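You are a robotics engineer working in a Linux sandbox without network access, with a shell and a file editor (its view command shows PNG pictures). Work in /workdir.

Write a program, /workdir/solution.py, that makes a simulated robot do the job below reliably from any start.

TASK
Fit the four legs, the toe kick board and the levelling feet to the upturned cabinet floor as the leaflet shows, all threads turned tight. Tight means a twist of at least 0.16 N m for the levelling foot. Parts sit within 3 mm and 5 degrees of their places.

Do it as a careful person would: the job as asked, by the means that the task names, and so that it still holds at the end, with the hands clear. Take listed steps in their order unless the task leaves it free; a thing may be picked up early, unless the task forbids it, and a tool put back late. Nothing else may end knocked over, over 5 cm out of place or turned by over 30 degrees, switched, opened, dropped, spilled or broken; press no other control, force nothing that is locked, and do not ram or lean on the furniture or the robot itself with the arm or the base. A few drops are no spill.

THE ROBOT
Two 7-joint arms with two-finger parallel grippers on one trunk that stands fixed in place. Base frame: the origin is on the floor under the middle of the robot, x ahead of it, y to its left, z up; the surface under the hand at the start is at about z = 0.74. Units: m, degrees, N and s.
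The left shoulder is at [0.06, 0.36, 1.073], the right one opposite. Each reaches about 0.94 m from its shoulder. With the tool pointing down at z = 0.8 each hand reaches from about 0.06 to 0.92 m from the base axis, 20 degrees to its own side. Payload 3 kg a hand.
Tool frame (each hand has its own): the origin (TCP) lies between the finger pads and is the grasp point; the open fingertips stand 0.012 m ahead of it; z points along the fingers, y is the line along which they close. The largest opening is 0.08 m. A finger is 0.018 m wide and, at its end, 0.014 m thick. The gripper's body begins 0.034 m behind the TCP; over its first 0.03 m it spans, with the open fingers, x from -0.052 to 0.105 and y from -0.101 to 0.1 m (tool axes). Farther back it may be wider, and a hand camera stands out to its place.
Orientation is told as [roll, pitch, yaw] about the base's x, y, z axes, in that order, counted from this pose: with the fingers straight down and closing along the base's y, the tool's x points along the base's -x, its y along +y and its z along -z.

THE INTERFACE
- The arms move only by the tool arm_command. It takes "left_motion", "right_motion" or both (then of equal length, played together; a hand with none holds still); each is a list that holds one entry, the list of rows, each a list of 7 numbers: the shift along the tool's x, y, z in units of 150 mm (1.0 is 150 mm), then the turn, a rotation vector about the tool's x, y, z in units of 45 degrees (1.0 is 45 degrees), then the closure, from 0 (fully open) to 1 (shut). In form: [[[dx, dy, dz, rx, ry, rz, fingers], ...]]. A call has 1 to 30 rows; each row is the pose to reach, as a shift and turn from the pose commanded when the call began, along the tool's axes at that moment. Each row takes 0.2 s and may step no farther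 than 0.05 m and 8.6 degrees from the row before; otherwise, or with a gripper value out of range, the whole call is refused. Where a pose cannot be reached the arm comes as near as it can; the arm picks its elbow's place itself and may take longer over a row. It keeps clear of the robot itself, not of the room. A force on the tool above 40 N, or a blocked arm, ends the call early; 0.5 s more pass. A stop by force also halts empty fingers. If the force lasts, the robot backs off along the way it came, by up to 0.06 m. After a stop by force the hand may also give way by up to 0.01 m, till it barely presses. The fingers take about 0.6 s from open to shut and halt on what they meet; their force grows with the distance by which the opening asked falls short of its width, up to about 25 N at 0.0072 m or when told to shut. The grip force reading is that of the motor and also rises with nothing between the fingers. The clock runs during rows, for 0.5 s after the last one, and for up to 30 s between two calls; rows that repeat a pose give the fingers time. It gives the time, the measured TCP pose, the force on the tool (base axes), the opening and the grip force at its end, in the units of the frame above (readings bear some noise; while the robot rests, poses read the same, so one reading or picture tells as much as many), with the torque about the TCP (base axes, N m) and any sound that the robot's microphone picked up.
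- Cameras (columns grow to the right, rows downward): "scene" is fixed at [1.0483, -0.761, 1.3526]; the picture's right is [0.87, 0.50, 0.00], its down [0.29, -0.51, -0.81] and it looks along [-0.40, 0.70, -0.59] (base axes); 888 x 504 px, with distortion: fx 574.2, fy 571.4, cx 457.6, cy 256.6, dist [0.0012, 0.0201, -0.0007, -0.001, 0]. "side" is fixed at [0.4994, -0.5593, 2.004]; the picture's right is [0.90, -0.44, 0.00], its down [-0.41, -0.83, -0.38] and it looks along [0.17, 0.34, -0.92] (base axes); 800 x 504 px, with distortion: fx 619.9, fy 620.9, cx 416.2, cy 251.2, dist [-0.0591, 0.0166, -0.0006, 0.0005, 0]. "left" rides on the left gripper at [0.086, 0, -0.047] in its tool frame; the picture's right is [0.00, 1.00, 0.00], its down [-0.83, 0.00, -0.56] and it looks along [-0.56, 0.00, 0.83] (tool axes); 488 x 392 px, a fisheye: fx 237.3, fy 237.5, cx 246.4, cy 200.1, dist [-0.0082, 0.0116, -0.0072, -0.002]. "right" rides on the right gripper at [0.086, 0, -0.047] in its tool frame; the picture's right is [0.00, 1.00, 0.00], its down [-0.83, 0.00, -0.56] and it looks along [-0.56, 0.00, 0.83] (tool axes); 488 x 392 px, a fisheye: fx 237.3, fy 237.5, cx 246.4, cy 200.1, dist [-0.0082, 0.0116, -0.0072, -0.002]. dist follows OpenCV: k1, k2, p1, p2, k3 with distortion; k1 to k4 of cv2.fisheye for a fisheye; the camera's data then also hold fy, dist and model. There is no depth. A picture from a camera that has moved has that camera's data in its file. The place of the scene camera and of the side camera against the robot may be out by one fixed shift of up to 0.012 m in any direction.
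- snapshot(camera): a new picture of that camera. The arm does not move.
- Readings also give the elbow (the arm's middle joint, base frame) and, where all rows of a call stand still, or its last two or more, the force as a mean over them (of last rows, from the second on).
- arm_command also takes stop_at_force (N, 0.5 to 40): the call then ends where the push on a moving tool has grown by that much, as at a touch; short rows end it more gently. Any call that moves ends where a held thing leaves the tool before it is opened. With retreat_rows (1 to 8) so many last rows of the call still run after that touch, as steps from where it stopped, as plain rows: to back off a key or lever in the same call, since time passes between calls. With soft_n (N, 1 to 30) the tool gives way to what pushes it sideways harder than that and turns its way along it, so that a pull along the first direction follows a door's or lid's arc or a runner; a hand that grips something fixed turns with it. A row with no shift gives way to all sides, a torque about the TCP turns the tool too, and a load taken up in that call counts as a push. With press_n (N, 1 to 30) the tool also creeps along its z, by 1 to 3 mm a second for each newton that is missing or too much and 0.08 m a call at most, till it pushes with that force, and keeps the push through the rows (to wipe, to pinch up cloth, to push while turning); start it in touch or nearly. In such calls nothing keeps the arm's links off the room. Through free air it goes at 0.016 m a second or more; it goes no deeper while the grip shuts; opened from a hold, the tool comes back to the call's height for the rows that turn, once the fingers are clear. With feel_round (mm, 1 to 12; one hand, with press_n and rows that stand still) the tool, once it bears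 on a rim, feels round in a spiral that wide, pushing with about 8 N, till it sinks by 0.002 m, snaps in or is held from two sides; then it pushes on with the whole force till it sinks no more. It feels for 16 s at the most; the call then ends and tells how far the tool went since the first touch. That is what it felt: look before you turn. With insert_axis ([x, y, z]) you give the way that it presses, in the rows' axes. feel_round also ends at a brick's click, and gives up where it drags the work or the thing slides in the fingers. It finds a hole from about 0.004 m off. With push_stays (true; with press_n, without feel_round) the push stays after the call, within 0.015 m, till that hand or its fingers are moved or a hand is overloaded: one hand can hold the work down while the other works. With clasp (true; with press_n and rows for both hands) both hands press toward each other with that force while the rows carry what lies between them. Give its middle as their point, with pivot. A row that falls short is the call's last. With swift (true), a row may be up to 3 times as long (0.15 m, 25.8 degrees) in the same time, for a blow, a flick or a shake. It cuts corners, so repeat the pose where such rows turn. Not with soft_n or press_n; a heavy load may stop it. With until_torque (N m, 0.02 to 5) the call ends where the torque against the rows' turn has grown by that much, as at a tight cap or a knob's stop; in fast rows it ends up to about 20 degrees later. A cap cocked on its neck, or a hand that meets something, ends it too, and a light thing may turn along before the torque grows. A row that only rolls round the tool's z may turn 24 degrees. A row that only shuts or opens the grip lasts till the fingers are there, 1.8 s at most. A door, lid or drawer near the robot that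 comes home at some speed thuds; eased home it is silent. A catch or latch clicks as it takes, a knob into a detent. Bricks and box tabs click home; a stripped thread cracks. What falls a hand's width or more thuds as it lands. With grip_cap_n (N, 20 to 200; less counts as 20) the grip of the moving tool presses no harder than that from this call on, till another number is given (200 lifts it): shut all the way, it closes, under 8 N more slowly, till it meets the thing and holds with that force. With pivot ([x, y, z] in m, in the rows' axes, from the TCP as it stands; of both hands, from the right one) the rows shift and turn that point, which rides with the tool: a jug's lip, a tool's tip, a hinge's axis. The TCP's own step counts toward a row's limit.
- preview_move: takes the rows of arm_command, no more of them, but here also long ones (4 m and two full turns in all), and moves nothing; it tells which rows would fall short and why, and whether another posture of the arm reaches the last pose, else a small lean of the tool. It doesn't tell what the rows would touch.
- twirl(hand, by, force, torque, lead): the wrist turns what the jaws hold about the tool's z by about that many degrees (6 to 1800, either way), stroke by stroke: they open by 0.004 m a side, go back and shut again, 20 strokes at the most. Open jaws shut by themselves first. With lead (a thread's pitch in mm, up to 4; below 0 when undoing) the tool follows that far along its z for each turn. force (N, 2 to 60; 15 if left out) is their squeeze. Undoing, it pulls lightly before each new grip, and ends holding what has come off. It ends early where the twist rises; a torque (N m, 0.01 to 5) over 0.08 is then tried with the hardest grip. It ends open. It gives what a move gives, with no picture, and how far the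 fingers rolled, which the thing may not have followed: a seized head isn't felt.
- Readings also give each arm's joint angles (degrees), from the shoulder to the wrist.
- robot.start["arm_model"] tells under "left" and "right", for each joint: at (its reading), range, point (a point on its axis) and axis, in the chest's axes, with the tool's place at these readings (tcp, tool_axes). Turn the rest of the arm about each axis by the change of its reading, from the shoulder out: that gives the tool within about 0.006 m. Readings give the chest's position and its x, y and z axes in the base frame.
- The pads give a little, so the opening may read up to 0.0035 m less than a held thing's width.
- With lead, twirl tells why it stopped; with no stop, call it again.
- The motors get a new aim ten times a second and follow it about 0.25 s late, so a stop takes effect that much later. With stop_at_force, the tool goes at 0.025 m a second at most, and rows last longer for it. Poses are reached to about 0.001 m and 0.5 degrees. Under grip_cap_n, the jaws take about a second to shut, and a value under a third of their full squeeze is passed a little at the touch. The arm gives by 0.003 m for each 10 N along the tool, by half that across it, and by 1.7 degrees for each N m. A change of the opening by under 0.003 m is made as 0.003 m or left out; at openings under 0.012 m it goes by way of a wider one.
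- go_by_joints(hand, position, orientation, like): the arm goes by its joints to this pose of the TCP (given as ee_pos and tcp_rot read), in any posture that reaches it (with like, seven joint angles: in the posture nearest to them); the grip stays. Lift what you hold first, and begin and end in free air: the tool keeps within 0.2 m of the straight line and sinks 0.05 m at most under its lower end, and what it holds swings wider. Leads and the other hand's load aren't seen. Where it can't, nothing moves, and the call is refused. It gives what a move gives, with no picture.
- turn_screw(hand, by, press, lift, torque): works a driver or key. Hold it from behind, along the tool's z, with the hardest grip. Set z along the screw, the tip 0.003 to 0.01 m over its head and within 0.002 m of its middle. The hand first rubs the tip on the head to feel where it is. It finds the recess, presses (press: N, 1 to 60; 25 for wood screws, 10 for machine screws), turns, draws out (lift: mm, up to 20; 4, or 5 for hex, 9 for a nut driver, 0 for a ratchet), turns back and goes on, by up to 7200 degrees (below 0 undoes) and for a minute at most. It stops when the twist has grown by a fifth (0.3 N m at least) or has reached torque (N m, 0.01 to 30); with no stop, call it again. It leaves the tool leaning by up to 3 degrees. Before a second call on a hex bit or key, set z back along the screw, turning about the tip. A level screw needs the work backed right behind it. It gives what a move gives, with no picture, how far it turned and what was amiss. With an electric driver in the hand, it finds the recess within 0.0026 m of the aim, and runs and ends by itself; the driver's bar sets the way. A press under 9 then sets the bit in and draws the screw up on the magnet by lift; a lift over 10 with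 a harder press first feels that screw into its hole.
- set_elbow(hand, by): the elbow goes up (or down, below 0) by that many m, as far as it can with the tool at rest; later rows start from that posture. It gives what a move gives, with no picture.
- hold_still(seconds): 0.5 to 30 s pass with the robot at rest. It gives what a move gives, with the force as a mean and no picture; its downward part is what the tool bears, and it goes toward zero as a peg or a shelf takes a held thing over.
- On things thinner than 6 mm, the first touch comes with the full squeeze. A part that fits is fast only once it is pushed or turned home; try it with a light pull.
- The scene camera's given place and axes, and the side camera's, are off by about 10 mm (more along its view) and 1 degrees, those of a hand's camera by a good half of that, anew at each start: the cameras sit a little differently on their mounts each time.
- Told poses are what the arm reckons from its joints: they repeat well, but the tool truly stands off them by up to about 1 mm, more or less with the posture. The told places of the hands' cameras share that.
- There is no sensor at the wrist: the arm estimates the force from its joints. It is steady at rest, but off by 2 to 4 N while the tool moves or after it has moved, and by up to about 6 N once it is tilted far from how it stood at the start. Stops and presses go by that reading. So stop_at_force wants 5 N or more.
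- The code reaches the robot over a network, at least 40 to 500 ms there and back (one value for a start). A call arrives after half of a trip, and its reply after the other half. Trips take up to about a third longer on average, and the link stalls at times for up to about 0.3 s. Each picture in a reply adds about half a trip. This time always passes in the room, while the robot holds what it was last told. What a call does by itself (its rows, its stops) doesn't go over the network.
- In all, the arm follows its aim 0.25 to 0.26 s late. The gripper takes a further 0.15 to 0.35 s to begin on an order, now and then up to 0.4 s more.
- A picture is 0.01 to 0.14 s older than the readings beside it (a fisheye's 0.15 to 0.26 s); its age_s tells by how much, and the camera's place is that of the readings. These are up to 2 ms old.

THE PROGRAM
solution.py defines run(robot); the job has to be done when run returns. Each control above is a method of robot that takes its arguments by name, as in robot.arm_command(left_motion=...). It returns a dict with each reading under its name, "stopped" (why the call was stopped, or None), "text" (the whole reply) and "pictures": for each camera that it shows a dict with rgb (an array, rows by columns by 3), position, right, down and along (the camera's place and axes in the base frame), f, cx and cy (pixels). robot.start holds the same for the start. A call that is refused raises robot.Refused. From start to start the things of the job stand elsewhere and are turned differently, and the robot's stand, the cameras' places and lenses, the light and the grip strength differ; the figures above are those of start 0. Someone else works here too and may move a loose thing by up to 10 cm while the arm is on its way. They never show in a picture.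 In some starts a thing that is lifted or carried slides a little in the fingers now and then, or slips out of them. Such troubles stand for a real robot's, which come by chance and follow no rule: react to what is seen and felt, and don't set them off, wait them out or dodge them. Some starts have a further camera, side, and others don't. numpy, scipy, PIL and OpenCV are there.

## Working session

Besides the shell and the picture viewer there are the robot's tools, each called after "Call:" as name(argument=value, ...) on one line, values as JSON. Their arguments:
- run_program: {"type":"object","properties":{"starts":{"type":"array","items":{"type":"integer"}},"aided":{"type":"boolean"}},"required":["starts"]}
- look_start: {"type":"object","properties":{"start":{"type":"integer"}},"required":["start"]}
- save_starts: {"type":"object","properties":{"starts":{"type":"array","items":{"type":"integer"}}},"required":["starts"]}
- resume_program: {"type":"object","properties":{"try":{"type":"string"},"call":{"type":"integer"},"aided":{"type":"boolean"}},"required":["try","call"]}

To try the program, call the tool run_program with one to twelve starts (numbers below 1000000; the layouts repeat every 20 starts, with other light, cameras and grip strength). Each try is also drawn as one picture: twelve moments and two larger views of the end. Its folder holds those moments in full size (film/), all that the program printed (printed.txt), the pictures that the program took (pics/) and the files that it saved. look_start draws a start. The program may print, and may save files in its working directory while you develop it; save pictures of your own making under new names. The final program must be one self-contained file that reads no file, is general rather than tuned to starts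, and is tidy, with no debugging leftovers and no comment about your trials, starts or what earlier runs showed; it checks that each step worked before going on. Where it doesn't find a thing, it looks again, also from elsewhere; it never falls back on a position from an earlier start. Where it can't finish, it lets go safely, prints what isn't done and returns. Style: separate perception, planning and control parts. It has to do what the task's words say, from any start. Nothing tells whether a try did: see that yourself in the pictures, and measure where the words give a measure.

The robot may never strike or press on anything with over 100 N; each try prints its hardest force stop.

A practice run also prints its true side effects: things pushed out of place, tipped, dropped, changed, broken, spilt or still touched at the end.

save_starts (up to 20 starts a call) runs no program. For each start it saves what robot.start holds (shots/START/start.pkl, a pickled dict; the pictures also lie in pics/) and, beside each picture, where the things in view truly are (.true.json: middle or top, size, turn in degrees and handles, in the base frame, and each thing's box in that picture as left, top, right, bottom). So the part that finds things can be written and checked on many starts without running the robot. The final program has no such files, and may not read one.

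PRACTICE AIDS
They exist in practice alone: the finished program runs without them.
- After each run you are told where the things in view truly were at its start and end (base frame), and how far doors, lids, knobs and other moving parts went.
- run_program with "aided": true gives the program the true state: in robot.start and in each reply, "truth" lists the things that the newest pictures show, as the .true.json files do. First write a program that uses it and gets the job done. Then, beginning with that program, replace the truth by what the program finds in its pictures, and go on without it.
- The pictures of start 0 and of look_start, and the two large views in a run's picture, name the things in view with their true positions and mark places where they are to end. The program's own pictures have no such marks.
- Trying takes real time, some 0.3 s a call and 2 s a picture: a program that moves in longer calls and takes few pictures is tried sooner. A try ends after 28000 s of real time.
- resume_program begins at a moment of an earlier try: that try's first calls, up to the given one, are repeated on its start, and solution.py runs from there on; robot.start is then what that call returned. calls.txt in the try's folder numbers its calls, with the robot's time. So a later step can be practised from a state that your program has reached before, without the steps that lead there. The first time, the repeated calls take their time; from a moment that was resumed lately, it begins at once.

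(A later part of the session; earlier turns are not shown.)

```bash
cd /workdir && ls && wc -l src/* && ls runs | tail -5
```

```text
brief.sh
build.sh
cal.pkl
cam.py
col.py
debug.py
dev.py
dims.pkl
dims.py
ev.py
ev2.py
ev3.py
exp1.py
exp2.py
exp3.py
exp4.py
exp5.py
exp6.py
fit0.py
h_drop.py
h_flip.py
lg.py
mont.py
o1.txt
o2.txt
out.txt
pics
runs
shots
solution.py
src
src_bak1
src_bak2
start0
surv.py
t1.py
t10.py
t11.py
t12.py
t13.py
t14.py
t15.py
t16.py
t17.py
t18.py
t19.py
t2.py
t20.py
t21.py
t22.py
t23.py
t24.py
t25.py
t26.py
t3.py
t4.py
t5.py
t6.py
t7.py
t8.py
t9.py
xlib.py
z.py
  225 src/p1_model.py
  698 src/p2_perception.py
  405 src/p3_planning.py
  128 src/p4_control.py
  421 src/p5_job.py
 1877 total
024_start13
025_start101
025_start102
025_start103
025_start104
```

```bash
cd /workdir && cat src/p1_model.py src/p3_planning.py
```

```text
"""Fits four legs, the toe kick board and four levelling feet to an upturned cabinet floor.

The file has five parts: the shapes of the things, perception (hand cameras), planning (grasps
and paths), control (the arms) and the job itself.  Units are metres, degrees and newtons; a
pose is a 4 x 4 matrix in the base frame.
"""
import itertools
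from collections import Counter, deque, namedtuple

import cv2
import numpy as np
from scipy.optimize import linear_sum_assignment
from scipy.spatial.transform import Rotation

# =============================================================================================
# Geometry and the shapes of the things
# =============================================================================================

X, Y, Z = np.eye(3)


def unit(v):
    return v / np.maximum(np.linalg.norm(v, axis=-1, keepdims=True), 1e-12)


def wrap(degrees, period=360.0):
    return (degrees + period / 2) % period - period / 2


def angle_between(a, b):
    return np.degrees(np.arccos(np.clip(np.sum(unit(a) * unit(b), axis=-1), -1, 1)))


def turn(axis, degrees):
    """The pose that turns about an axis through the origin."""
    pose = np.eye(4)
    pose[:3, :3] = Rotation.from_rotvec(np.radians(degrees) * unit(np.asarray(axis, float))).as_matrix()
    return pose


def shift(*vector):
    pose = np.eye(4)
    pose[:3, 3] = np.ravel(vector)
    return pose


def upright(position, yaw=0.0):
    return shift(position) @ turn(Z, yaw)


def raised(pose, metres):
    return shift(0, 0, metres) @ pose


def yaw_of(pose):
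    return np.degrees(np.arctan2(pose[1, 0] - pose[0, 1], pose[0, 0] + pose[1, 1]))


def tilt_of(pose):
    return angle_between(pose[:3, 2], Z)


def transform(pose, points):
    return np.asarray(points) @ pose[:3, :3].T + pose[:3, 3]


def invert(pose):
    inverse = np.eye(4)
    inverse[:3, :3] = pose[:3, :3].T
    inverse[:3, 3] = -pose[:3, :3].T @ pose[:3, 3]
    return inverse


def distance(a, b):
    return np.linalg.norm(a[:3, 3] - b[:3, 3])


def rotation_between(a, b):
    """The turn from pose a to pose b, as a rotation vector in degrees along a's axes."""
    return Rotation.from_matrix(a[:3, :3].T @ b[:3, :3]).as_rotvec(degrees=True)


# A solid is a box or an upright cylinder in its thing's frame.
Solid = namedtuple("Solid", "round centre half colour")


def box(colour, x, y, z):
    low, high = np.sort([x, y, z], axis=1).T
    return Solid(False, (low + high) / 2, (high - low) / 2, colour)


def cylinder(colour, radius, z, at=(0.0, 0.0)):
    return Solid(True, np.array([*at, np.mean(z)]), np.array([radius, radius, (z[1] - z[0]) / 2]), colour)


def span(middle, width):
    return middle - width / 2, middle + width / 2


TABLE_Z = 0.74
FLOOR_THICKNESS, SOCKET_HEIGHT, SOCKET_WIDTH = 0.018, 0.022, 0.036
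SOCKETS = [(0.105, 0.075), (-0.105, 0.075), (0.105, -0.075), (-0.105, -0.075)]
LEG_RADIUS, LEG_HEIGHT, SPIGOT_LENGTH = 0.0169, 0.073, 0.017
FOOT_RADIUS, FOOT_THICKNESS, STUD_RADIUS, STUD_LENGTH = 0.025, 0.013, 0.0103, 0.024
THREAD_LENGTH, THREAD_PITCH = 0.012, 0.004
BOARD_HEIGHT = 0.092
RING_OFFSET, RING_RADIUS, RING_Z = 0.040, 0.0214, (-0.006, 0.010)
RACK_HEIGHT, HOLDER_HEIGHT, HOLDER_SEAT = 0.030, 0.032, 0.008
RACK_HOLES = list(itertools.product((-0.105, -0.035, 0.035, 0.105), (-0.035, 0.035)))
SKIN = 0.0002

# Origins: the floor's and the rack's at the middle of the top face, a leg's at its shoulder,
# a foot's under its disc, the board's in the middle of its plate, the holder's on the table.
# An opening is a dark skin on the face that it is in.
SHAPES = {
    "floor": [box("wood", span(0, 0.3034), span(0, 0.259), (-FLOOR_THICKNESS, 0))] + [
        solid for x, y in SOCKETS for solid in (
            cylinder("black", 0.034, (0, 0.0033), (x, y)),
            box("black", span(x, SOCKET_WIDTH), span(y, SOCKET_WIDTH), (0, 0.0205)),
            box("hollow", span(x, 0.0227), span(y, 0.0227), span(0.0205, SKIN)))],
    "rack": [box("oak", span(0, 0.28), span(0, 0.14), (-RACK_HEIGHT, 0))] + [
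        cylinder("hole", 0.012, span(0, SKIN), at) for at in RACK_HOLES],
    "holder": [box("oak", span(x, 0.04), (0.007 * side, 0.0395 * side), (0, HOLDER_HEIGHT))
               for x in (-0.06, 0.06) for side in (-1, 1)],
    "leg": [cylinder("black", LEG_RADIUS, (0, LEG_HEIGHT)),
            box("black", span(0, 0.0208), span(0, 0.0208), (-SPIGOT_LENGTH, 0)),
            cylinder("hollow", 0.0109, span(LEG_HEIGHT, SKIN))],
    "foot": [cylinder("grey", FOOT_RADIUS, (0.0013, FOOT_THICKNESS)),
             cylinder("grey", STUD_RADIUS, (-0.0215, 0.0013))],
    "board": [box("wood", span(0, 0.3037), span(0, 0.0117), span(0, 0.0914))] + [
        solid for x in (-0.105, 0.105) for solid in (
            cylinder("black", RING_RADIUS, RING_Z, (x, -RING_OFFSET)),
            box("black", span(x, 0.017), (-0.021, -0.006), RING_Z),
            box("black", span(x, 0.039), (-0.009, -0.006), span(np.mean(RING_Z), 0.029)))],
}
# Swung out about its upper edge, the board gets its lower edge past the flanges of the sockets.
BOARD_VEER = shift(0, 0, BOARD_HEIGHT / 2) @ turn(X, 1.5) @ shift(0, 0, -BOARD_HEIGHT / 2)
STANDING_HEIGHT = {"floor": TABLE_Z + FLOOR_THICKNESS, "rack": TABLE_Z + RACK_HEIGHT, "holder": TABLE_Z}

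FULL_OPENING, FINGERTIP = 0.08, 0.012
TOOL_DOWN = turn(Y, 180)


def finger_solids(opening):
    """The fingers in the tool frame."""
    return [solid for side in (-1, 1) for solid in (
        box("gripper", span(0, 0.018), (side * opening / 2, side * (opening / 2 + 0.014)), (-0.012, FINGERTIP)),
        box("gripper", span(0, 0.022), (side * (opening / 2 + 0.002), side * (opening / 2 + 0.026)),
            (-0.036, -0.008)))]


HAND_SOLIDS = [box("gripper", span(0, 0.04), span(0, 0.204), (-0.06, -0.034)),
               box("gripper", span(0, 0.064), span(0, 0.204), (-0.11, -0.055)),
               box("gripper", (0.03, 0.105), span(0, 0.05), (-0.09, -0.034)),
               cylinder("gripper", 0.052, (-0.26, -0.06))]


class Thing:
    """A rigid thing, the pose that it is believed to have and the place that it sits in.

    A thing that is lost keeps the pose that it had last, if any.
    """

    def __init__(self, kind, pose=None, solids=None, place=None):
        self.kind, self.pose, self.solids, self.place = kind, pose, solids or SHAPES[kind], place
        self.lost = pose is None

    def at(self, pose, place=None):
        return Thing(self.kind, pose, self.solids, place)

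    def lose(self):
        self.lost, self.place = True, None

    @property
    def root(self):
        """The thing on the table that this one sits on, directly or not; else itself."""
        return self.place.base.root if self.place and self.place.base else self


class Place:
    """A seat for a part on some thing (None: the table).

    The part fits it at each of the yaws, and sinks by the depth from the first touch to the seat.
    The veer is a small change of its pose on the last of that way.
    """

    def __init__(self, base, offset, yaws=(0,), depth=0.0, veer=np.eye(4)):
        self.base, self.offset, self.yaws, self.depth, self.veer = base, offset, yaws, depth, veer

    def pose(self, yaw=0.0):
        return (self.base.pose if self.base else np.eye(4)) @ self.offset @ turn(Z, yaw)


def signed_distance(solid, points):
    """The distance from points, given in its thing's frame, to a solid; below 0 inside."""
    local = points - solid.centre
    if solid.round:
        gap = np.stack([np.hypot(local[..., 0], local[..., 1]) - solid.half[0],
                        np.abs(local[..., 2]) - solid.half[2]], axis=-1)
    else:
        gap = np.abs(local) - solid.half
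    return np.linalg.norm(np.maximum(gap, 0), axis=-1) + np.minimum(gap.max(axis=-1), 0)


def surface_points(solids, spacing):
    """Points spread over the surfaces of some solids."""
    points = []
    for solid in solids:
        steps = [np.linspace(-1, 1, max(2, int(np.ceil(2 * h / spacing)) + 1)) for h in solid.half]
        grid = np.array(list(itertools.product(*steps)))
        grid = grid[np.abs(grid).max(axis=1) == 1]
        if solid.round:
            grid[:, :2] = unit(grid[:, :2]) * np.abs(grid[:, :2]).max(axis=1, keepdims=True)
        points.append(solid.centre + grid * solid.half)
    return np.vstack(points)


SURFACES = {kind: surface_points([solid for solid in solids if solid.half.min() > SKIN], 0.008)
            for kind, solids in SHAPES.items()}


def gap_to(things, points):
    """The distance from the nearest of some points to the table or to one of the things."""
    return min([points[:, 2].min() - TABLE_Z] + [signed_distance(solid, transform(invert(thing.pose), points)).min()
                                                 for thing in things for solid in thing.solids])


# =============================================================================================
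# Planning
# =============================================================================================

WRIST_BACK, WRIST_OFFSET, WRIST_RADIUS, ARM_LENGTH = 0.207, 0.088, 0.06, 0.719
MOST_TILT, MOST_ROLL, LEAST_SPARE, HOVER = 66, 148, 0.004, 0.055
HAND_POINTS = surface_points(HAND_SOLIDS, 0.06)
FINGER_POINTS = surface_points(finger_solids(0.05), 0.06)


def tool_at(position, heading=0.0, tilt=0.0):
    """A tool pose whose fingers point down and, by the tilt, toward the heading."""
    return upright(position, heading) @ turn(Y, -tilt) @ TOOL_DOWN


class Reach:
    """Where an arm can take its tool.  The methods take one pose or many."""

    def __init__(self, shoulder):
        self.shoulder, self.side = shoulder, np.sign(shoulder[1])
        self.rest = tool_at(shoulder + (0.44, 0.09 * self.side, -0.02))

    def _inward(self, tools):
        """The direction across the tool in which the wrist stands off toward the shoulder."""
        along, back = tools[..., :3, 2], self.shoulder - tools[..., :3, 3]
        return unit(back - along * np.sum(back * along, axis=-1, keepdims=True))

    def wrist(self, tools):
        return tools[..., :3, 3] - WRIST_BACK * tools[..., :3, 2] + WRIST_OFFSET * self._inward(tools)

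    def spare(self, tools):
        """By how much the arm could stretch farther."""
        return ARM_LENGTH - np.linalg.norm(self.wrist(tools) - self.shoulder, axis=-1)

    def roll(self, tools):
        """How far the last joint is from the middle of its range."""
        inward = self._inward(tools)
        sine, cosine = (np.sum(inward * tools[..., :3, axis], axis=-1) for axis in (1, 0))
        return wrap(np.degrees(np.arctan2(sine, cosine)) + 45 * self.side)

    def heading(self, position):
        return np.degrees(np.arctan2(position[1] - self.shoulder[1], position[0] - self.shoulder[0]))

    def strain(self, tools):
        """How awkward tool poses are; inf where they are out of reach or meet the table."""
        tilt, spare, roll = angle_between(tools[..., :3, 2], -Z), self.spare(tools), self.roll(tools)
        lowest = [(tools[..., 2, :3] @ points.T).min(axis=-1) + tools[..., 2, 3] - TABLE_Z
                  for points in (FINGER_POINTS, HAND_POINTS)]
        possible = ((tilt < MOST_TILT) & (spare > LEAST_SPARE) & (np.abs(roll) < MOST_ROLL)
                    & (lowest[0] > 0.001) & (lowest[1] > 0.005)
                    & (self.wrist(tools)[..., 2] > TABLE_Z + WRIST_RADIUS))
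        cost = ((tilt / 25) ** 2 + ((roll - 45 * self.side) / 200) ** 2
                + np.maximum(np.abs(roll) - 130, 0) / 12 + np.maximum(0.018 - spare, 0) / 0.02)
        return np.where(possible, cost, np.inf)

    def between(self, start, goal, count=40):
        """Poses on the straight way between two, turning the way round that the last joint allows."""
        poses = []
        for share in np.linspace(0, 1, count):
            along = unit((1 - share) * start[:3, 2] + share * goal[:3, 2])
            pose = shift((1 - share) * start[:3, 3] + share * goal[:3, 3])
            across = unit(np.cross(along, -X))
            pose[:3, :3] = np.column_stack([np.cross(across, along), across, along])
            roll = (1 - share) * self.roll(start) + share * self.roll(goal)
            poses.append(pose @ turn(Z, self.roll(pose) - roll))
        return np.array(poses)

    def vantages(self, centre):
        """Tool poses from which the camera sees a spot on the table from several sides."""
        poses = []
        for turned, tilt, height in ((80, 0, 0.93), (0, 0, 0.99), (0, 28, 0.95), (-95, 0, 0.93)):
            facing = upright([*centre[:2], height], self.heading(centre) + turned * self.side)
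            pose = facing @ tool_at((-0.05 - 0.004 * tilt, 0, 0), 0, tilt)
            while self.spare(pose) < 0.02:
                pose[:2, 3] += 0.01 * unit(self.shoulder - pose[:3, 3])[:2]
            poses.append(pose)
        return poses


# ---- Keeping clear of things

class Obstacles:
    """Points on the surfaces of some things."""

    def __init__(self, things):
        self.points = np.vstack([np.zeros((0, 3))] + [transform(thing.pose, SURFACES[thing.kind])
                                                      for thing in things])

    def gap(self, solids, pose, most=0.1):
        """The distance to some solids at a pose, up to a limit."""
        low = np.min([solid.centre - solid.half for solid in solids], axis=0) - most
        high = np.max([solid.centre + solid.half for solid in solids], axis=0) + most
        points = transform(invert(pose), self.points)
        points = points[np.all((points > low) & (points < high), axis=1)]
        return min(signed_distance(solid, points).min(initial=most) for solid in solids)

    def admit(self, reach, tool, opening, margin=0.0007):
        """Whether the fingers, the hand and the wrist have room."""
        wide = margin + 0.005
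        return (self.gap(finger_solids(opening), tool, margin) >= margin and self.gap(HAND_SOLIDS, tool, wide) >= wide
                and np.linalg.norm(self.points - reach.wrist(tool), axis=1).min(initial=1) > WRIST_RADIUS + margin)

    def admit_from_above(self, reach, tool, opening):
        """Whether they have room all the way down to a pose."""
        return all(self.admit(reach, raised(tool, rise), opening) for rise in np.linspace(0, HOVER, 5))


def route(reach, start, goal, opening, obstacles, load=None):
    """Waypoints from above a start to above a goal, no higher than it takes to pass over everything."""
    def passable(tool):
        if not obstacles.admit(reach, tool, opening, 0.012):
            return False
        if load is None:
            return True
        hanging = raised(tool @ invert(start) @ load.pose, -0.015)
        return (obstacles.gap(load.solids, hanging, 0.012) >= 0.012
                and transform(hanging, SURFACES[load.kind])[:, 2].min() > TABLE_Z + 0.012)

    crossing = reach.between(start, goal)
    for height in np.arange(min(start[2, 3], goal[2, 3]), 1.05, 0.01):
        crossing[:, 2, 3] = np.maximum(crossing[:, 2, 3], height)
        if all(map(passable, crossing[::2])):
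            break
< truncated lines 351-366 >
...acks.items() for pose in [tool @ shift(0, 0, -back)]]


def plate_grasps():
    """Grasps on the board's long edges.  Taken askew, the plate turns flat to the pads as they shut."""
    grasps = []
    for over, x, heading, tilt, askew in itertools.product((0, 180), (0, -0.025, 0.025, -0.05, 0.05), (0, 180),
                                                           (0, -15, -30), range(-54, 55, 9)):
        hold = turn(Y, over) @ tool_at((x, 0, BOARD_HEIGHT / 2 - 0.022 - 0.00015 * tilt), heading, tilt)
        approach = hold @ shift(0, 0, -0.004 * bool(askew)) @ turn(X, askew)
        grasps.append(Grasp(approach, hold, 0.04 + abs(askew) * 0.0007, abs(x) * 40 + abs(askew) / 9))
    return grasps


GRASPS = {
    "leg": [grasp for below, cost in ((0.025, 0), (0.012, 0.7), (0.04, 0.7)) for grasp in round_grasps(
        (0, 0, LEG_HEIGHT - below), 2 * LEG_RADIUS, {0: 0, 0.003: 0.2, 0.006: 0.5, 0.01: 1.5}, cost)],
    "foot": (round_grasps((0, 0, FOOT_THICKNESS / 2), 2 * FOOT_RADIUS, {0: 0, 0.007: 0.1, 0.0095: 0.3, 0.012: 1})
             + round_grasps((0, 0, -0.017), 2 * STUD_RADIUS, {0: 0}, 1, tilts=range(-150, 151, 5))),
    "board": plate_grasps(),
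}
BODY_POINTS = {"leg": [(0, 0, 0.036), (0, 0, 0.018), (0, 0, 0.055)], "foot": [(0, 0, 0.002)],
               "board": [(x, -RING_OFFSET, np.mean(RING_Z)) for x in (-0.105, 0.105)]}
# A grasp on a ring is good enough for turning the board over on the table.
TABLE_GRASPS = {**GRASPS, "board": GRASPS["board"] + [
    grasp for ring in BODY_POINTS["board"]
    for grasp in round_grasps(ring, 2 * RING_RADIUS, {0: 0, 0.004: 0.5}, 4, (-90, 90), range(-140, 141, 5))]}


def rough_grasps(part):
    """Grasps from above, however a part lies: good only for getting it out of a corner."""
    return [Grasp(pose, pose, FULL_OPENING, grasp.cost)
            for point in transform(part.pose, BODY_POINTS[part.kind])
            for grasp in round_grasps(point, 0, {0: 0, 0.004: 0.3, 0.008: 1}, tilts=range(-30, 31, 15))
            for pose in [invert(part.pose) @ grasp.approach]
            if part.kind == "foot" or abs(pose[2, 1]) < 0.65]


def floor_grasps(scene):
    """Grasps by which to draw the floor along: on each socket, or on the topmost part in it."""
    grasps = []
    for x, y in SOCKETS:
        point, width = (x, y, 0.02), SOCKET_WIDTH
        for part in scene.riders(scene.floor):
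            seat = transform(invert(scene.floor.pose), part.pose[:3, 3])
            if part.kind != "board" and np.hypot(seat[0] - x, seat[1] - y) < 0.02:
                rise, radius = (LEG_HEIGHT - 0.03, LEG_RADIUS) if part.kind == "leg" else (FOOT_THICKNESS, FOOT_RADIUS)
                point, width = seat + rise * Z, 2 * radius
        grasps += round_grasps(point, width, {0: 0}, 20 * point[2] + 2 * y, QUARTER_TURNS, (0, -15, 15))
    return grasps


# ---- Choosing what goes where

class Move(namedtuple("Move", "cost arm part grasp place yaw")):
    """A part taken by a grasp and put in a place.  Start and end are the tool's poses."""

    @property
    def start(self):
        return self.part.pose @ self.grasp.approach

    @property
    def end(self):
        return self.place.pose(self.yaw) @ self.grasp.hold


Drag = namedtuple("Drag", "arm part start end")
CRADLE_OPENING, HANDY_DISTANCE = 0.016, 0.68

# How a part may be laid on the table: by how much it is tipped over when it is let go, how high
# above the table that is, and by how much it is tipped over when it has settled.
RESTS = {"leg": [(90, 0, 90)], "foot": [(56, 0, 56), (76, 0.008, 56), (80, 0.02, 56)],
         "board": [(30, 0, 36), (5, 0, 36), (-145, 0, -90)]}
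SPINS = {"leg": range(0, 360, 15), "foot": range(0, 360, 15), "board": (0,)}


def on_table(kind, pose):
    """The pose in which a part touches the table, straight over or under another pose."""
    return raised(pose, TABLE_Z - transform(pose, SURFACES[kind])[:, 2].min())


class Planner:
    """Chooses arms, grasps and places from what is believed about the scene."""

    def __init__(self, scene, arms):
        self.scene, self.arms = scene, arms
        self.failed_tools, self.openings = [], {}

    def _distrust(self, tools):
        """What it costs to try again tool poses like those that did not work."""
        return sum(3.0 * (np.linalg.norm(tools[..., :3, 3] - failed[:3, 3], axis=-1) < 0.015)
                   * (np.sum(tools[..., :3, :3] * failed[:3, :3], axis=(-2, -1)) > 2.88)
                   for failed in self.failed_tools)

    def _within_reach(self, part, pose, places, arms, grasps):
        """The moves of a part from a pose (None: it is in the hand) to the places, the easiest first."""
        approaches, holds, _, costs = (np.array(column) for column in zip(*grasps))
        picks = dict.fromkeys(arms, costs)
        if pose is not None:
            tools = pose @ approaches
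            picks = {arm: costs + arm.reach.strain(tools) + self._distrust(tools) for arm in arms}
        targets = [(arm, place, yaw) for arm in arms for place in places for yaw in place.yaws]
        table = np.full((len(targets), len(grasps)), np.inf)
        for row, (arm, place, yaw) in zip(table, targets):
            usable = np.isfinite(picks[arm])
            tools = place.pose(yaw) @ holds[usable]
            row[usable] = picks[arm][usable] + arm.reach.strain(tools) + self._distrust(tools)
        possible = np.flatnonzero(np.isfinite(table))
        for index in possible[np.argsort(table.flat[possible])]:
            arm, place, yaw = targets[index // len(grasps)]
            yield Move(table.flat[index], arm, part, grasps[index % len(grasps)], place, yaw)

    def _opening(self, arm, tool, widest, obstacles):
        """How far the fingers can be open on their way down to a pose; None if there is no room."""
        key = arm, tool.tobytes()
        if key not in self.openings:
            self.openings[key] = next((opening for opening in (widest, widest - FINGER_ROOM / 2)
                                       if obstacles.admit_from_above(arm.reach, tool, opening)), None)
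        return self.openings[key]

    def moves(self, part, places, pose=None, grasps=None):
        """The moves of a part to the places for which there is also room, the easiest first.

        They begin where the part is, be that in a hand, or else at a given pose.
        """
        holders = [arm for arm in self.arms if arm.load is part and pose is None]
        if holders:
            grasps = [Grasp(arm.hold, arm.hold, min(arm.opening + FINGER_ROOM, FULL_OPENING), 0) for arm in holders]
        pose = part.pose if pose is None else pose
        riders = self.scene.riders(part)
        others = self.scene.known(part, *riders)
        before, after = Obstacles(others + riders + [part.at(pose)]), Obstacles(others)
        trials = 0
        for move in self._within_reach(part, None if holders else pose, places, holders or self.arms,
                                       grasps or GRASPS[part.kind]):
            arm, grasp = move.arm, move.grasp
            opening = grasp.opening if holders else self._opening(arm, pose @ grasp.approach, grasp.opening, before)
            if opening:
                if after.admit_from_above(arm.reach, move.end, grasp.opening):
                    yield move._replace(grasp=grasp._replace(opening=opening))
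                trials += 1
                if trials > 600:
                    return

    def next_moves(self, parts):
        """Moves that bring one of the parts to a place in the work or nearer to that, the best first.

        Parts that lie about come first.  Parts and places are paired so that no part is left with a
        place that no arm can take it to.
        """
        def least_cost(part, place):
            moves = self._within_reach(part, part.pose, [place], self.arms, GRASPS[part.kind])
            return next((move.cost for move in moves), 100)

        self.openings.clear()
        parts = sorted(parts, key=lambda part: (part.place is not None, part.pose[0, 3]))
        places = self.scene.open_goals(parts[0].kind)
        rows, columns = linear_sum_assignment([[least_cost(part, place) for place in places] for part in parts])
        paired = {parts[row]: [places[column]] for row, column in zip(rows, columns)}
        group = [part for part in parts if part.place is None] or parts
        for part in group:
            yield from itertools.islice(self.moves(part, paired.get(part, places)), 4)
        for part in group:
            yield from itertools.islice(self.moves(part, places), 4)
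        for part in group:
            yield from self.detours(part, places)
        for part in group:
            if all(arm.load is not part for arm in self.arms):
                yield from self.drags(part)
                yield from self.clearings(part)

    def detours(self, part, goals):
        """Moves that put a part in a stand or on the table so that it can be taken better from there."""
        stands = self.scene.free(self.scene.stands[part.kind])
        if part.place is None:
            yield from itertools.islice(self.moves(part, stands), 4)
        rests = [(Place(None, raised(on_table(part.kind, spot @ turn(X, tipped)), height), SPINS[part.kind]),
                  on_table(part.kind, spot @ turn(X, settled)))
                 for tipped, height, settled in RESTS[part.kind] for spot in self.free_spots(part, turn(X, settled))]
        for further in range(1 + (part.kind == "board")):
            yield from self.layings(part, None, rests, goals + stands, further)
        grasps = rough_grasps(part)
        for place in self.places_aside(part):
            yield from itertools.islice(self.moves(part, [place], grasps=grasps), 2)

    def layings(self, part, pose, rests, places, further):
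        """Moves onto the table from which a part gets to one of the places by so many further layings.

        Each rest is a place in which to let go and the pose in which the part then settles.
        """
        for release, settled in rests:
            moves = list(itertools.islice(self.moves(part, [release], pose, TABLE_GRASPS[part.kind]), 2))
            if moves and any(self.layings(part, settled, rests[::3], places, further - 1) if further
                             else self.moves(part, places, settled)):
                yield from moves

    def clearings(self, part):
        """Moves that take the nearest other parts out of the work again, to make room around a part."""
        for other in sorted(self.scene.removable(), key=lambda other: distance(other.pose, part.pose)):
            if distance(other.pose, part.pose) < 0.3:
                yield from itertools.islice(self.moves(other, self.scene.free(self.scene.stands[other.kind])), 4)

    def free_spots(self, part, attitude):
        """Level poses on which a part, tipped as given, would lie clear of all else; the handiest first."""
        room, points, spots = self.scene.room_for(part), table_points(0.02).reshape(-1, 3), []
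        for heading in range(0, 360, 30):
            footprint = transform(turn(Z, heading) @ attitude, SURFACES[part.kind][::5])
            least = value_under(room, points[:, None] + footprint).min(axis=1)
            merit = np.where(least > 0.025, 4 * np.minimum(least, 0.07), -np.inf)
            merit -= np.abs(points[:, 0] - HANDY_DISTANCE) + np.linalg.norm(points - part.pose[:3, 3], axis=1) / 2
            for _ in range(4):
                best = merit.argmax()
                if np.isfinite(merit[best]):
                    spots.append((merit[best], upright(points[best], heading)))
                merit[np.linalg.norm(points - points[best], axis=1) < 0.1] = -np.inf
        return [spot for _, spot in sorted(spots, key=lambda spot: -spot[0])]

    def places_aside(self, part):
        """Places on the table for a part that stays tipped as it is."""
        attitude = shift(-part.pose[:3, 3]) @ part.pose
        return [Place(None, on_table(part.kind, spot @ attitude)) for spot in self.free_spots(part, attitude)]

    def drags(self, part):
        """Ways to draw a part into the open with the fingertips pressed on top of it, the best first."""
        surface = transform(part.pose, surface_points(part.solids[:1], 0.004))
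        top = surface[surface[:, 2] > surface[:, 2].max() - 0.002].mean(axis=0)
        obstacles, walls = Obstacles(self.scene.known(part)), Obstacles(self.scene.known(part))
        walls.points = walls.points[walls.points[:, 2] > surface[:, 2].min() + 0.004]
        ways = {}
        for direction, length in itertools.product(range(0, 360, 30), (0.05, 0.03)):
            way = length * turn(Z, direction)[:3, 0]
            gaps = [walls.gap(part.solids, shift(share * way) @ part.pose) for share in (0, 0.25, 0.5, 1)]
            if min(gaps) > min(gaps[0], 0) - 0.001 and self.scene.is_over_table(surface + way):
                ways[gaps[-1] - abs(top[0] + way[0] - HANDY_DISTANCE) / 2] = way
        for merit in sorted(ways, reverse=True):
            options = []
            for arm, heading, tilt in itertools.product(self.arms, range(0, 360, 15), (0, 20, -20, -35, -50)):
                start = tool_at(top + FINGERTIP * Z, heading, tilt)
                tools = np.array([shift(share * ways[merit]) @ start for share in (0, 0.5, 1)])
                cost = arm.reach.strain(tools).max() + self._distrust(start) + abs(start[:3, 1] @ part.pose[:3, 2])
                if np.isfinite(cost) and all(obstacles.admit(arm.reach, tool, CRADLE_OPENING) for tool in tools):
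                    options.append((cost, Drag(arm, part, start, tools[-1])))
            yield from (drag for _, drag in sorted(options, key=lambda option: option[0])[:2])

    def socket_spare(self, floor_pose):
        """By how much the arms could stretch farther when working straight down at the farthest socket."""
        tools = np.array([tool_at(transform(floor_pose, (x, y, LEG_HEIGHT + 0.05))) for x, y in SOCKETS])
        return np.max([arm.reach.spare(tools) for arm in self.arms], axis=0).min()

    def is_handy(self, working_pose):
        """Whether the floor lies near enough to its working place."""
        pose = self.scene.floor.pose
        return (self.socket_spare(pose) > 0.025 and distance(pose, working_pose) < 0.025
                and abs(wrap(yaw_of(pose) - yaw_of(working_pose))) < 7)

    def working_place(self):
        """The nearest place for the floor, square to the robot, with all sockets in reach and room around it."""
        floor, obstacles = self.scene.floor, Obstacles(self.scene.known(self.scene.floor))
        steps = sorted(itertools.product(np.arange(-0.25, 0.25, 0.005), repeat=2), key=lambda step: np.hypot(*step))
        for room in (0.075, 0.05, 0.02):
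            for step in steps:
                pose = upright(floor.pose[:3, 3] + (*step, 0), -90)
                if self.socket_spare(pose) > 0.05 and obstacles.gap(floor.solids[:1], pose) > room:
                    return Place(None, pose)
        return None
```

```bash
cd /workdir && cat src/p4_control.py && cat build.sh debug.py
```

```text
# =============================================================================================
# Control
# =============================================================================================

SHIFT_UNIT, TURN_UNIT, ROWS_A_CALL, TURN_A_ROW = 0.15, 45.0, 22, 7.5
FREE_STEP, NEAR_STEP, SLOW_STEP = 0.035, 0.02, 0.008  # metres a row


class Mishap(Exception):
    """A step went wrong in a way that another look and another try may mend."""


def spaced(waypoints, step):
    """Evenly spaced poses along waypoints, from after the first to the last."""
    turns = [rotation_between(a, b) for a, b in zip(waypoints, waypoints[1:])]
    efforts = np.cumsum([0] + [max(distance(a, b) / step, np.linalg.norm(turned) / TURN_A_ROW, 1e-6)
                               for a, b, turned in zip(waypoints, waypoints[1:], turns)])
    poses = []
    for index in np.interp(np.linspace(0, efforts[-1], int(efforts[-1]) + 2)[1:], efforts, range(len(efforts))):
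        k = min(int(index), len(turns) - 1)
        share = index - k
        pose = waypoints[k] @ turn(turns[k], share * np.linalg.norm(turns[k]))
        pose[:3, 3] += share * (waypoints[k + 1][:3, 3] - waypoints[k][:3, 3])
        poses.append(pose)
    return poses


class Arm:
    """One arm with its gripper and its camera, and the part that it holds."""

    def __init__(self, robot, name):
        self.robot, self.name = robot, name
        self.reach = Reach(np.add(robot.start["chest position"], robot.start["arm_model"][name]["point"][0]))
        self.closure, self.load, self.hold, self.at_work = 0.0, None, None, False
        self._read(robot.start)
        self.camera = HandCamera(robot.start["pictures"][name], self.pose)

    def _read(self, reply):
        self.pose = shift(reply[self.name + "_ee_pos"])
        self.pose[:3, :3] = Rotation.from_euler("xyz", reply[self.name + "_tcp_rot"], degrees=True).as_matrix()
        self.pose = self.pose @ TOOL_DOWN
        self.opening, self.stopped = reply[self.name + "_gripper_width"], reply.get("stopped") or ""
        if self.load:
            self.load.pose = self.pose @ invert(self.hold)
            if "left the tool" in self.stopped or self.opening < 0.004:
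                part, self.load = self.load, None
                part.lose()
                raise Mishap(f"the {part.kind} left the fingers")

    def _motion(self, poses):
        rows = [[*transform(invert(self.pose), pose[:3, 3]) / SHIFT_UNIT,
                 *rotation_between(self.pose, pose) / TURN_UNIT, self.closure] for pose in poses]
        return {self.name + "_motion": [np.array(rows).tolist()]}

    def _command(self, poses, **options):
        self._read(self.robot.arm_command(**self._motion(poses), **options))

    def can_follow(self, waypoints):
        return "short" not in self.robot.preview_move(**self._motion(waypoints))["text"]

    def follow(self, stretches):
        """Goes through free air along stretches, each some waypoints and a step, and comes to rest."""
        poses = [self.pose]
        for waypoints, step in stretches:
            poses += spaced([poses[-1], *waypoints], step)
        poses = poses[1:] + poses[-1:] * 3
        for part in np.array_split(poses, -(-len(poses) // ROWS_A_CALL)):
            self._command(part)
            if self.stopped:
                self.at_work = True
                raise Mishap(f"the {self.name} arm was stopped: {self.stopped}")

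    def go(self, goal, step=NEAR_STEP):
        self.follow([([goal], step)])

    def feel_toward(self, waypoints, force):
        """Goes slowly along waypoints till the push grows by a force.  Returns whether it got there."""
        poses = spaced([self.pose, *waypoints], 0.01)
        for part in np.array_split(poses + poses[-1:], -(-len(poses) // ROWS_A_CALL)):
            self._command(part, stop_at_force=force)
            if self.stopped:
                return False
        return True

    def feel_for_hole(self, force):
        """Presses the held part down on a rim and feels round for the hole."""
        self._command([self.pose] * 3, press_n=force, feel_round=4, insert_axis=list(-self.pose[2, :3]))

    def press_toward(self, goal, force):
        """Goes slowly to a pose while it keeps pressing down with a force."""
        self._command(spaced([self.pose, goal], 0.004), press_n=force, insert_axis=list(-self.pose[2, :3]))

    def wait(self, seconds):
        self._read(self.robot.hold_still(seconds=seconds))

    def aim_opening(self, width):
        """Sets the opening that the fingers go to with the next motion."""
        self.closure = float(np.clip(1 - width / FULL_OPENING, 0, 1))

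    def shut(self):
        """Shuts the fingers.  Returns whether something is between them."""
        self.aim_opening(0)
        self._command([self.pose])
        return self.opening > 0.006

    def take(self, part, hold):
        self.load, self.hold, part.place = part, hold, None

    def release(self, width=FULL_OPENING):
        self.load = None
        self.aim_opening(width)
        self._command([self.pose])

    def twirl(self, degrees, torque):
        """Screws in what is between the fingers.  Returns whether the twist rose to the torque."""
        lead = 1000 * THREAD_PITCH * float(np.sign(degrees))
        self._read(self.robot.twirl(hand=self.name, by=degrees, force=20, torque=torque, lead=lead))
        self.aim_opening(self.opening)
        return "torque" in self.stopped

    def look(self):
        view = View(self.camera, self.robot.snapshot(camera=self.name)["pictures"][self.name], self.opening)
        self.pose = view.told_tool
        if self.load:
            self.load.pose = self.pose @ invert(self.hold)
        return view
#!/bin/bash
# build.sh [final | hookfile]
cd /workdir
cat src/p*.py > solution.py
if [ "$1" != final ]; then if [ -n "$1" ]; then sed "/^#HOOK/r $1" debug.py >> solution.py; else cat debug.py >> solution.py; fi; fi
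python -c "import solution" && rm -rf __pycache__


# ======== development harness (not part of the final file)
import pickle as _pk, time as _time, traceback as _tb
np.set_printoptions(precision=1,suppress=True,linewidth=200)
_LOG=[]; _T=[0,None]; _JOB=[None]; _run=run
_OUT=open('out.txt','w'); _print=print
def say(*a): _print(f'{_T[0]:6.1f}',*a,file=_OUT,flush=True)
def print(*a): _print(*a); say('PRINT',*a)
_CEN={'floor':(0,0,.002),'leg':(0,0,.028),'foot':(0,0,-.0053),'board':(0,-.028,0)}
def err(th):
    if th.pose is None: return 'none'
    c=transform(th.pose,_CEN.get(th.kind,(0,0,0))); T=[t for t in _T[1] or [] if th.kind in t['name']]
    if not T: return f'{c*1e3} y{yaw_of(th.pose):.1f} t{tilt_of(th.pose):.1f}'
    t=min(T,key=lambda t:np.linalg.norm(c-t['centre']))
    return f"{c*1e3} err{(c-t['centre'])*1e3} y{yaw_of(th.pose):.1f}/{t['yaw']:.0f} t{tilt_of(th.pose):.1f}/{t['tilt']}"
class _R:
    def __init__(s,r): s.r=r; s.start=r.start; s.Refused=r.Refused; s.n=0
    def __getattr__(s,n):
        def f(**k):
            r=getattr(s.r,n)(**k); s.n+=1
            if 't' in r: _T[0]=r['t']
            if n=='snapshot': _T[1]=r.get('truth'); s.pic=r['pictures'][k['camera']]
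            ex=[x[:150] for x in r['text'].split('\n') if not x.startswith(('t:','left_','right_','chest','left joints','right joints','every row'))] if n!='snapshot' else []
            opt={a:b for a,b in k.items() if 'motion' not in a and a not in('camera','insert_axis')}
            h='left' if 'left_motion' in k or k.get('hand')=='left' else 'right'
            if ex or opt: say('   ',s.n,n,opt,r.get(h+'_ee_pos'),'F',r.get(h+'_ft_force'),'w',r.get(h+'_gripper_width'),[e.replace('the force on the tool changed by as much as was asked','FORCE')[:120 if 'FORCE' in e or 'as much' not in e else 38] for e in ex])
            return r
        return f
def _wrap(cls,name,after=None,before=None):
    f=getattr(cls,name)
    def g(*a,**k):
        if before: before(*a,**k)
        r=f(*a,**k)
        if after: after(r,*a,**k)
        return r
    setattr(cls,name,g)
_fit=fit; _Q=[]
def fit(*a,**k):
    r=_fit(*a,**k); _Q.append(r); return r
def _q():
    s=f'q{max(_Q,default=-1):.2f}/{len(_Q)}'; _Q.clear(); return s
def _look(v,arm):
    sc=_JOB[0].scene
    _LOG.append(dict(tag=str(len(_LOG)),h=arm.name,pic=arm.robot.pic,truth=_T[1],p=arm.pose[:3,3],R=arm.pose[:3,:3],w=arm.opening,t=_T[0],n=arm.robot.n,cam=arm.camera.pose,mount=arm.camera.mount,
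        poses=[t.pose for t in sc.things],lost=[t.lost for t in sc.things],load=sc.things.index(arm.load) if arm.load else None))
_wrap(Arm,'look',_look)
_wrap(Job,'__init__',lambda r,j,*a:_JOB.__setitem__(0,j))
_wrap(Scene,'refit',lambda r,s,v,th,*a:say(f'  v{len(_LOG)-1} refit',th.kind,r,_q(),err(th)))
_wrap(Scene,'refit_held',lambda r,s,v,p:say(f'  v{len(_LOG)-1} held',p.kind,r,_q(),err(p),'in tool',transform(invert(v.gripper.pose),p.pose[:3,3])*1e3))
_wrap(Scene,'refit_spigot',lambda r,s,v,p:say('  spigot',_q(),err(p)))
_wrap(Scene,'search',lambda r,s,v,p,g=(),camera=None:say(f'  v{len(_LOG)-1} search',p.kind,r,_q(),err(p),camera.pose[:3,3]*1e3 if camera else ''))
def _mv(j,m):
    a=m.part.pose@m.grasp.approach; b=m.place.pose(m.yaw)@m.grasp.hold
    say(f'MOVE call {m.arm.robot.n}',m.part.kind,m.arm.name,f'cost {m.cost:.2f}',a[:3,3]*1e3,f'tilt {angle_between(a[:3,2],-Z):.0f} roll {m.arm.reach.roll(a):.0f} ->',b[:3,3]*1e3,f'tilt {angle_between(b[:3,2],-Z):.0f} roll {m.arm.reach.roll(b):.0f}',m.place.base.kind if m.place.base else 'table')
_wrap(Job,'grasp',before=_mv); _wrap(Job,'tighten',before=lambda j,f:say('TIGHTEN')); _wrap(Job,'inspect',before=lambda j,f:say('INSPECT')); _wrap(Job,'find',before=lambda j,f:say('FIND',f.kind))
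_wrap(Job,'drag',before=lambda j,d:say(f'MOVE call {d.arm.robot.n} DRAG',d.part.kind,d.arm.name,d.start[:3,3]*1e3,d.end[:3,3]*1e3)); _wrap(Job,'lay_down',before=lambda j,m:say('MOVE LAY',m.end[:3,3]*1e3,f'tilt {tilt_of(m.place.pose()):.0f}'))
_wrap(Scene,'misfit',lambda r,s,p:say('     misfit',round(r,2),(p.pose[:3,3]-s.true_seat(p)[:3,3])*1e3))
#HOOK
def run(robot):
    t=_time.process_time()
    try: _run(_R(robot))
    except Exception: say(_tb.format_exc()); raise
    finally:
        say('END cpu',round(_time.process_time()-t)); _pk.dump(_LOG,open('log.pkl','wb'))
```

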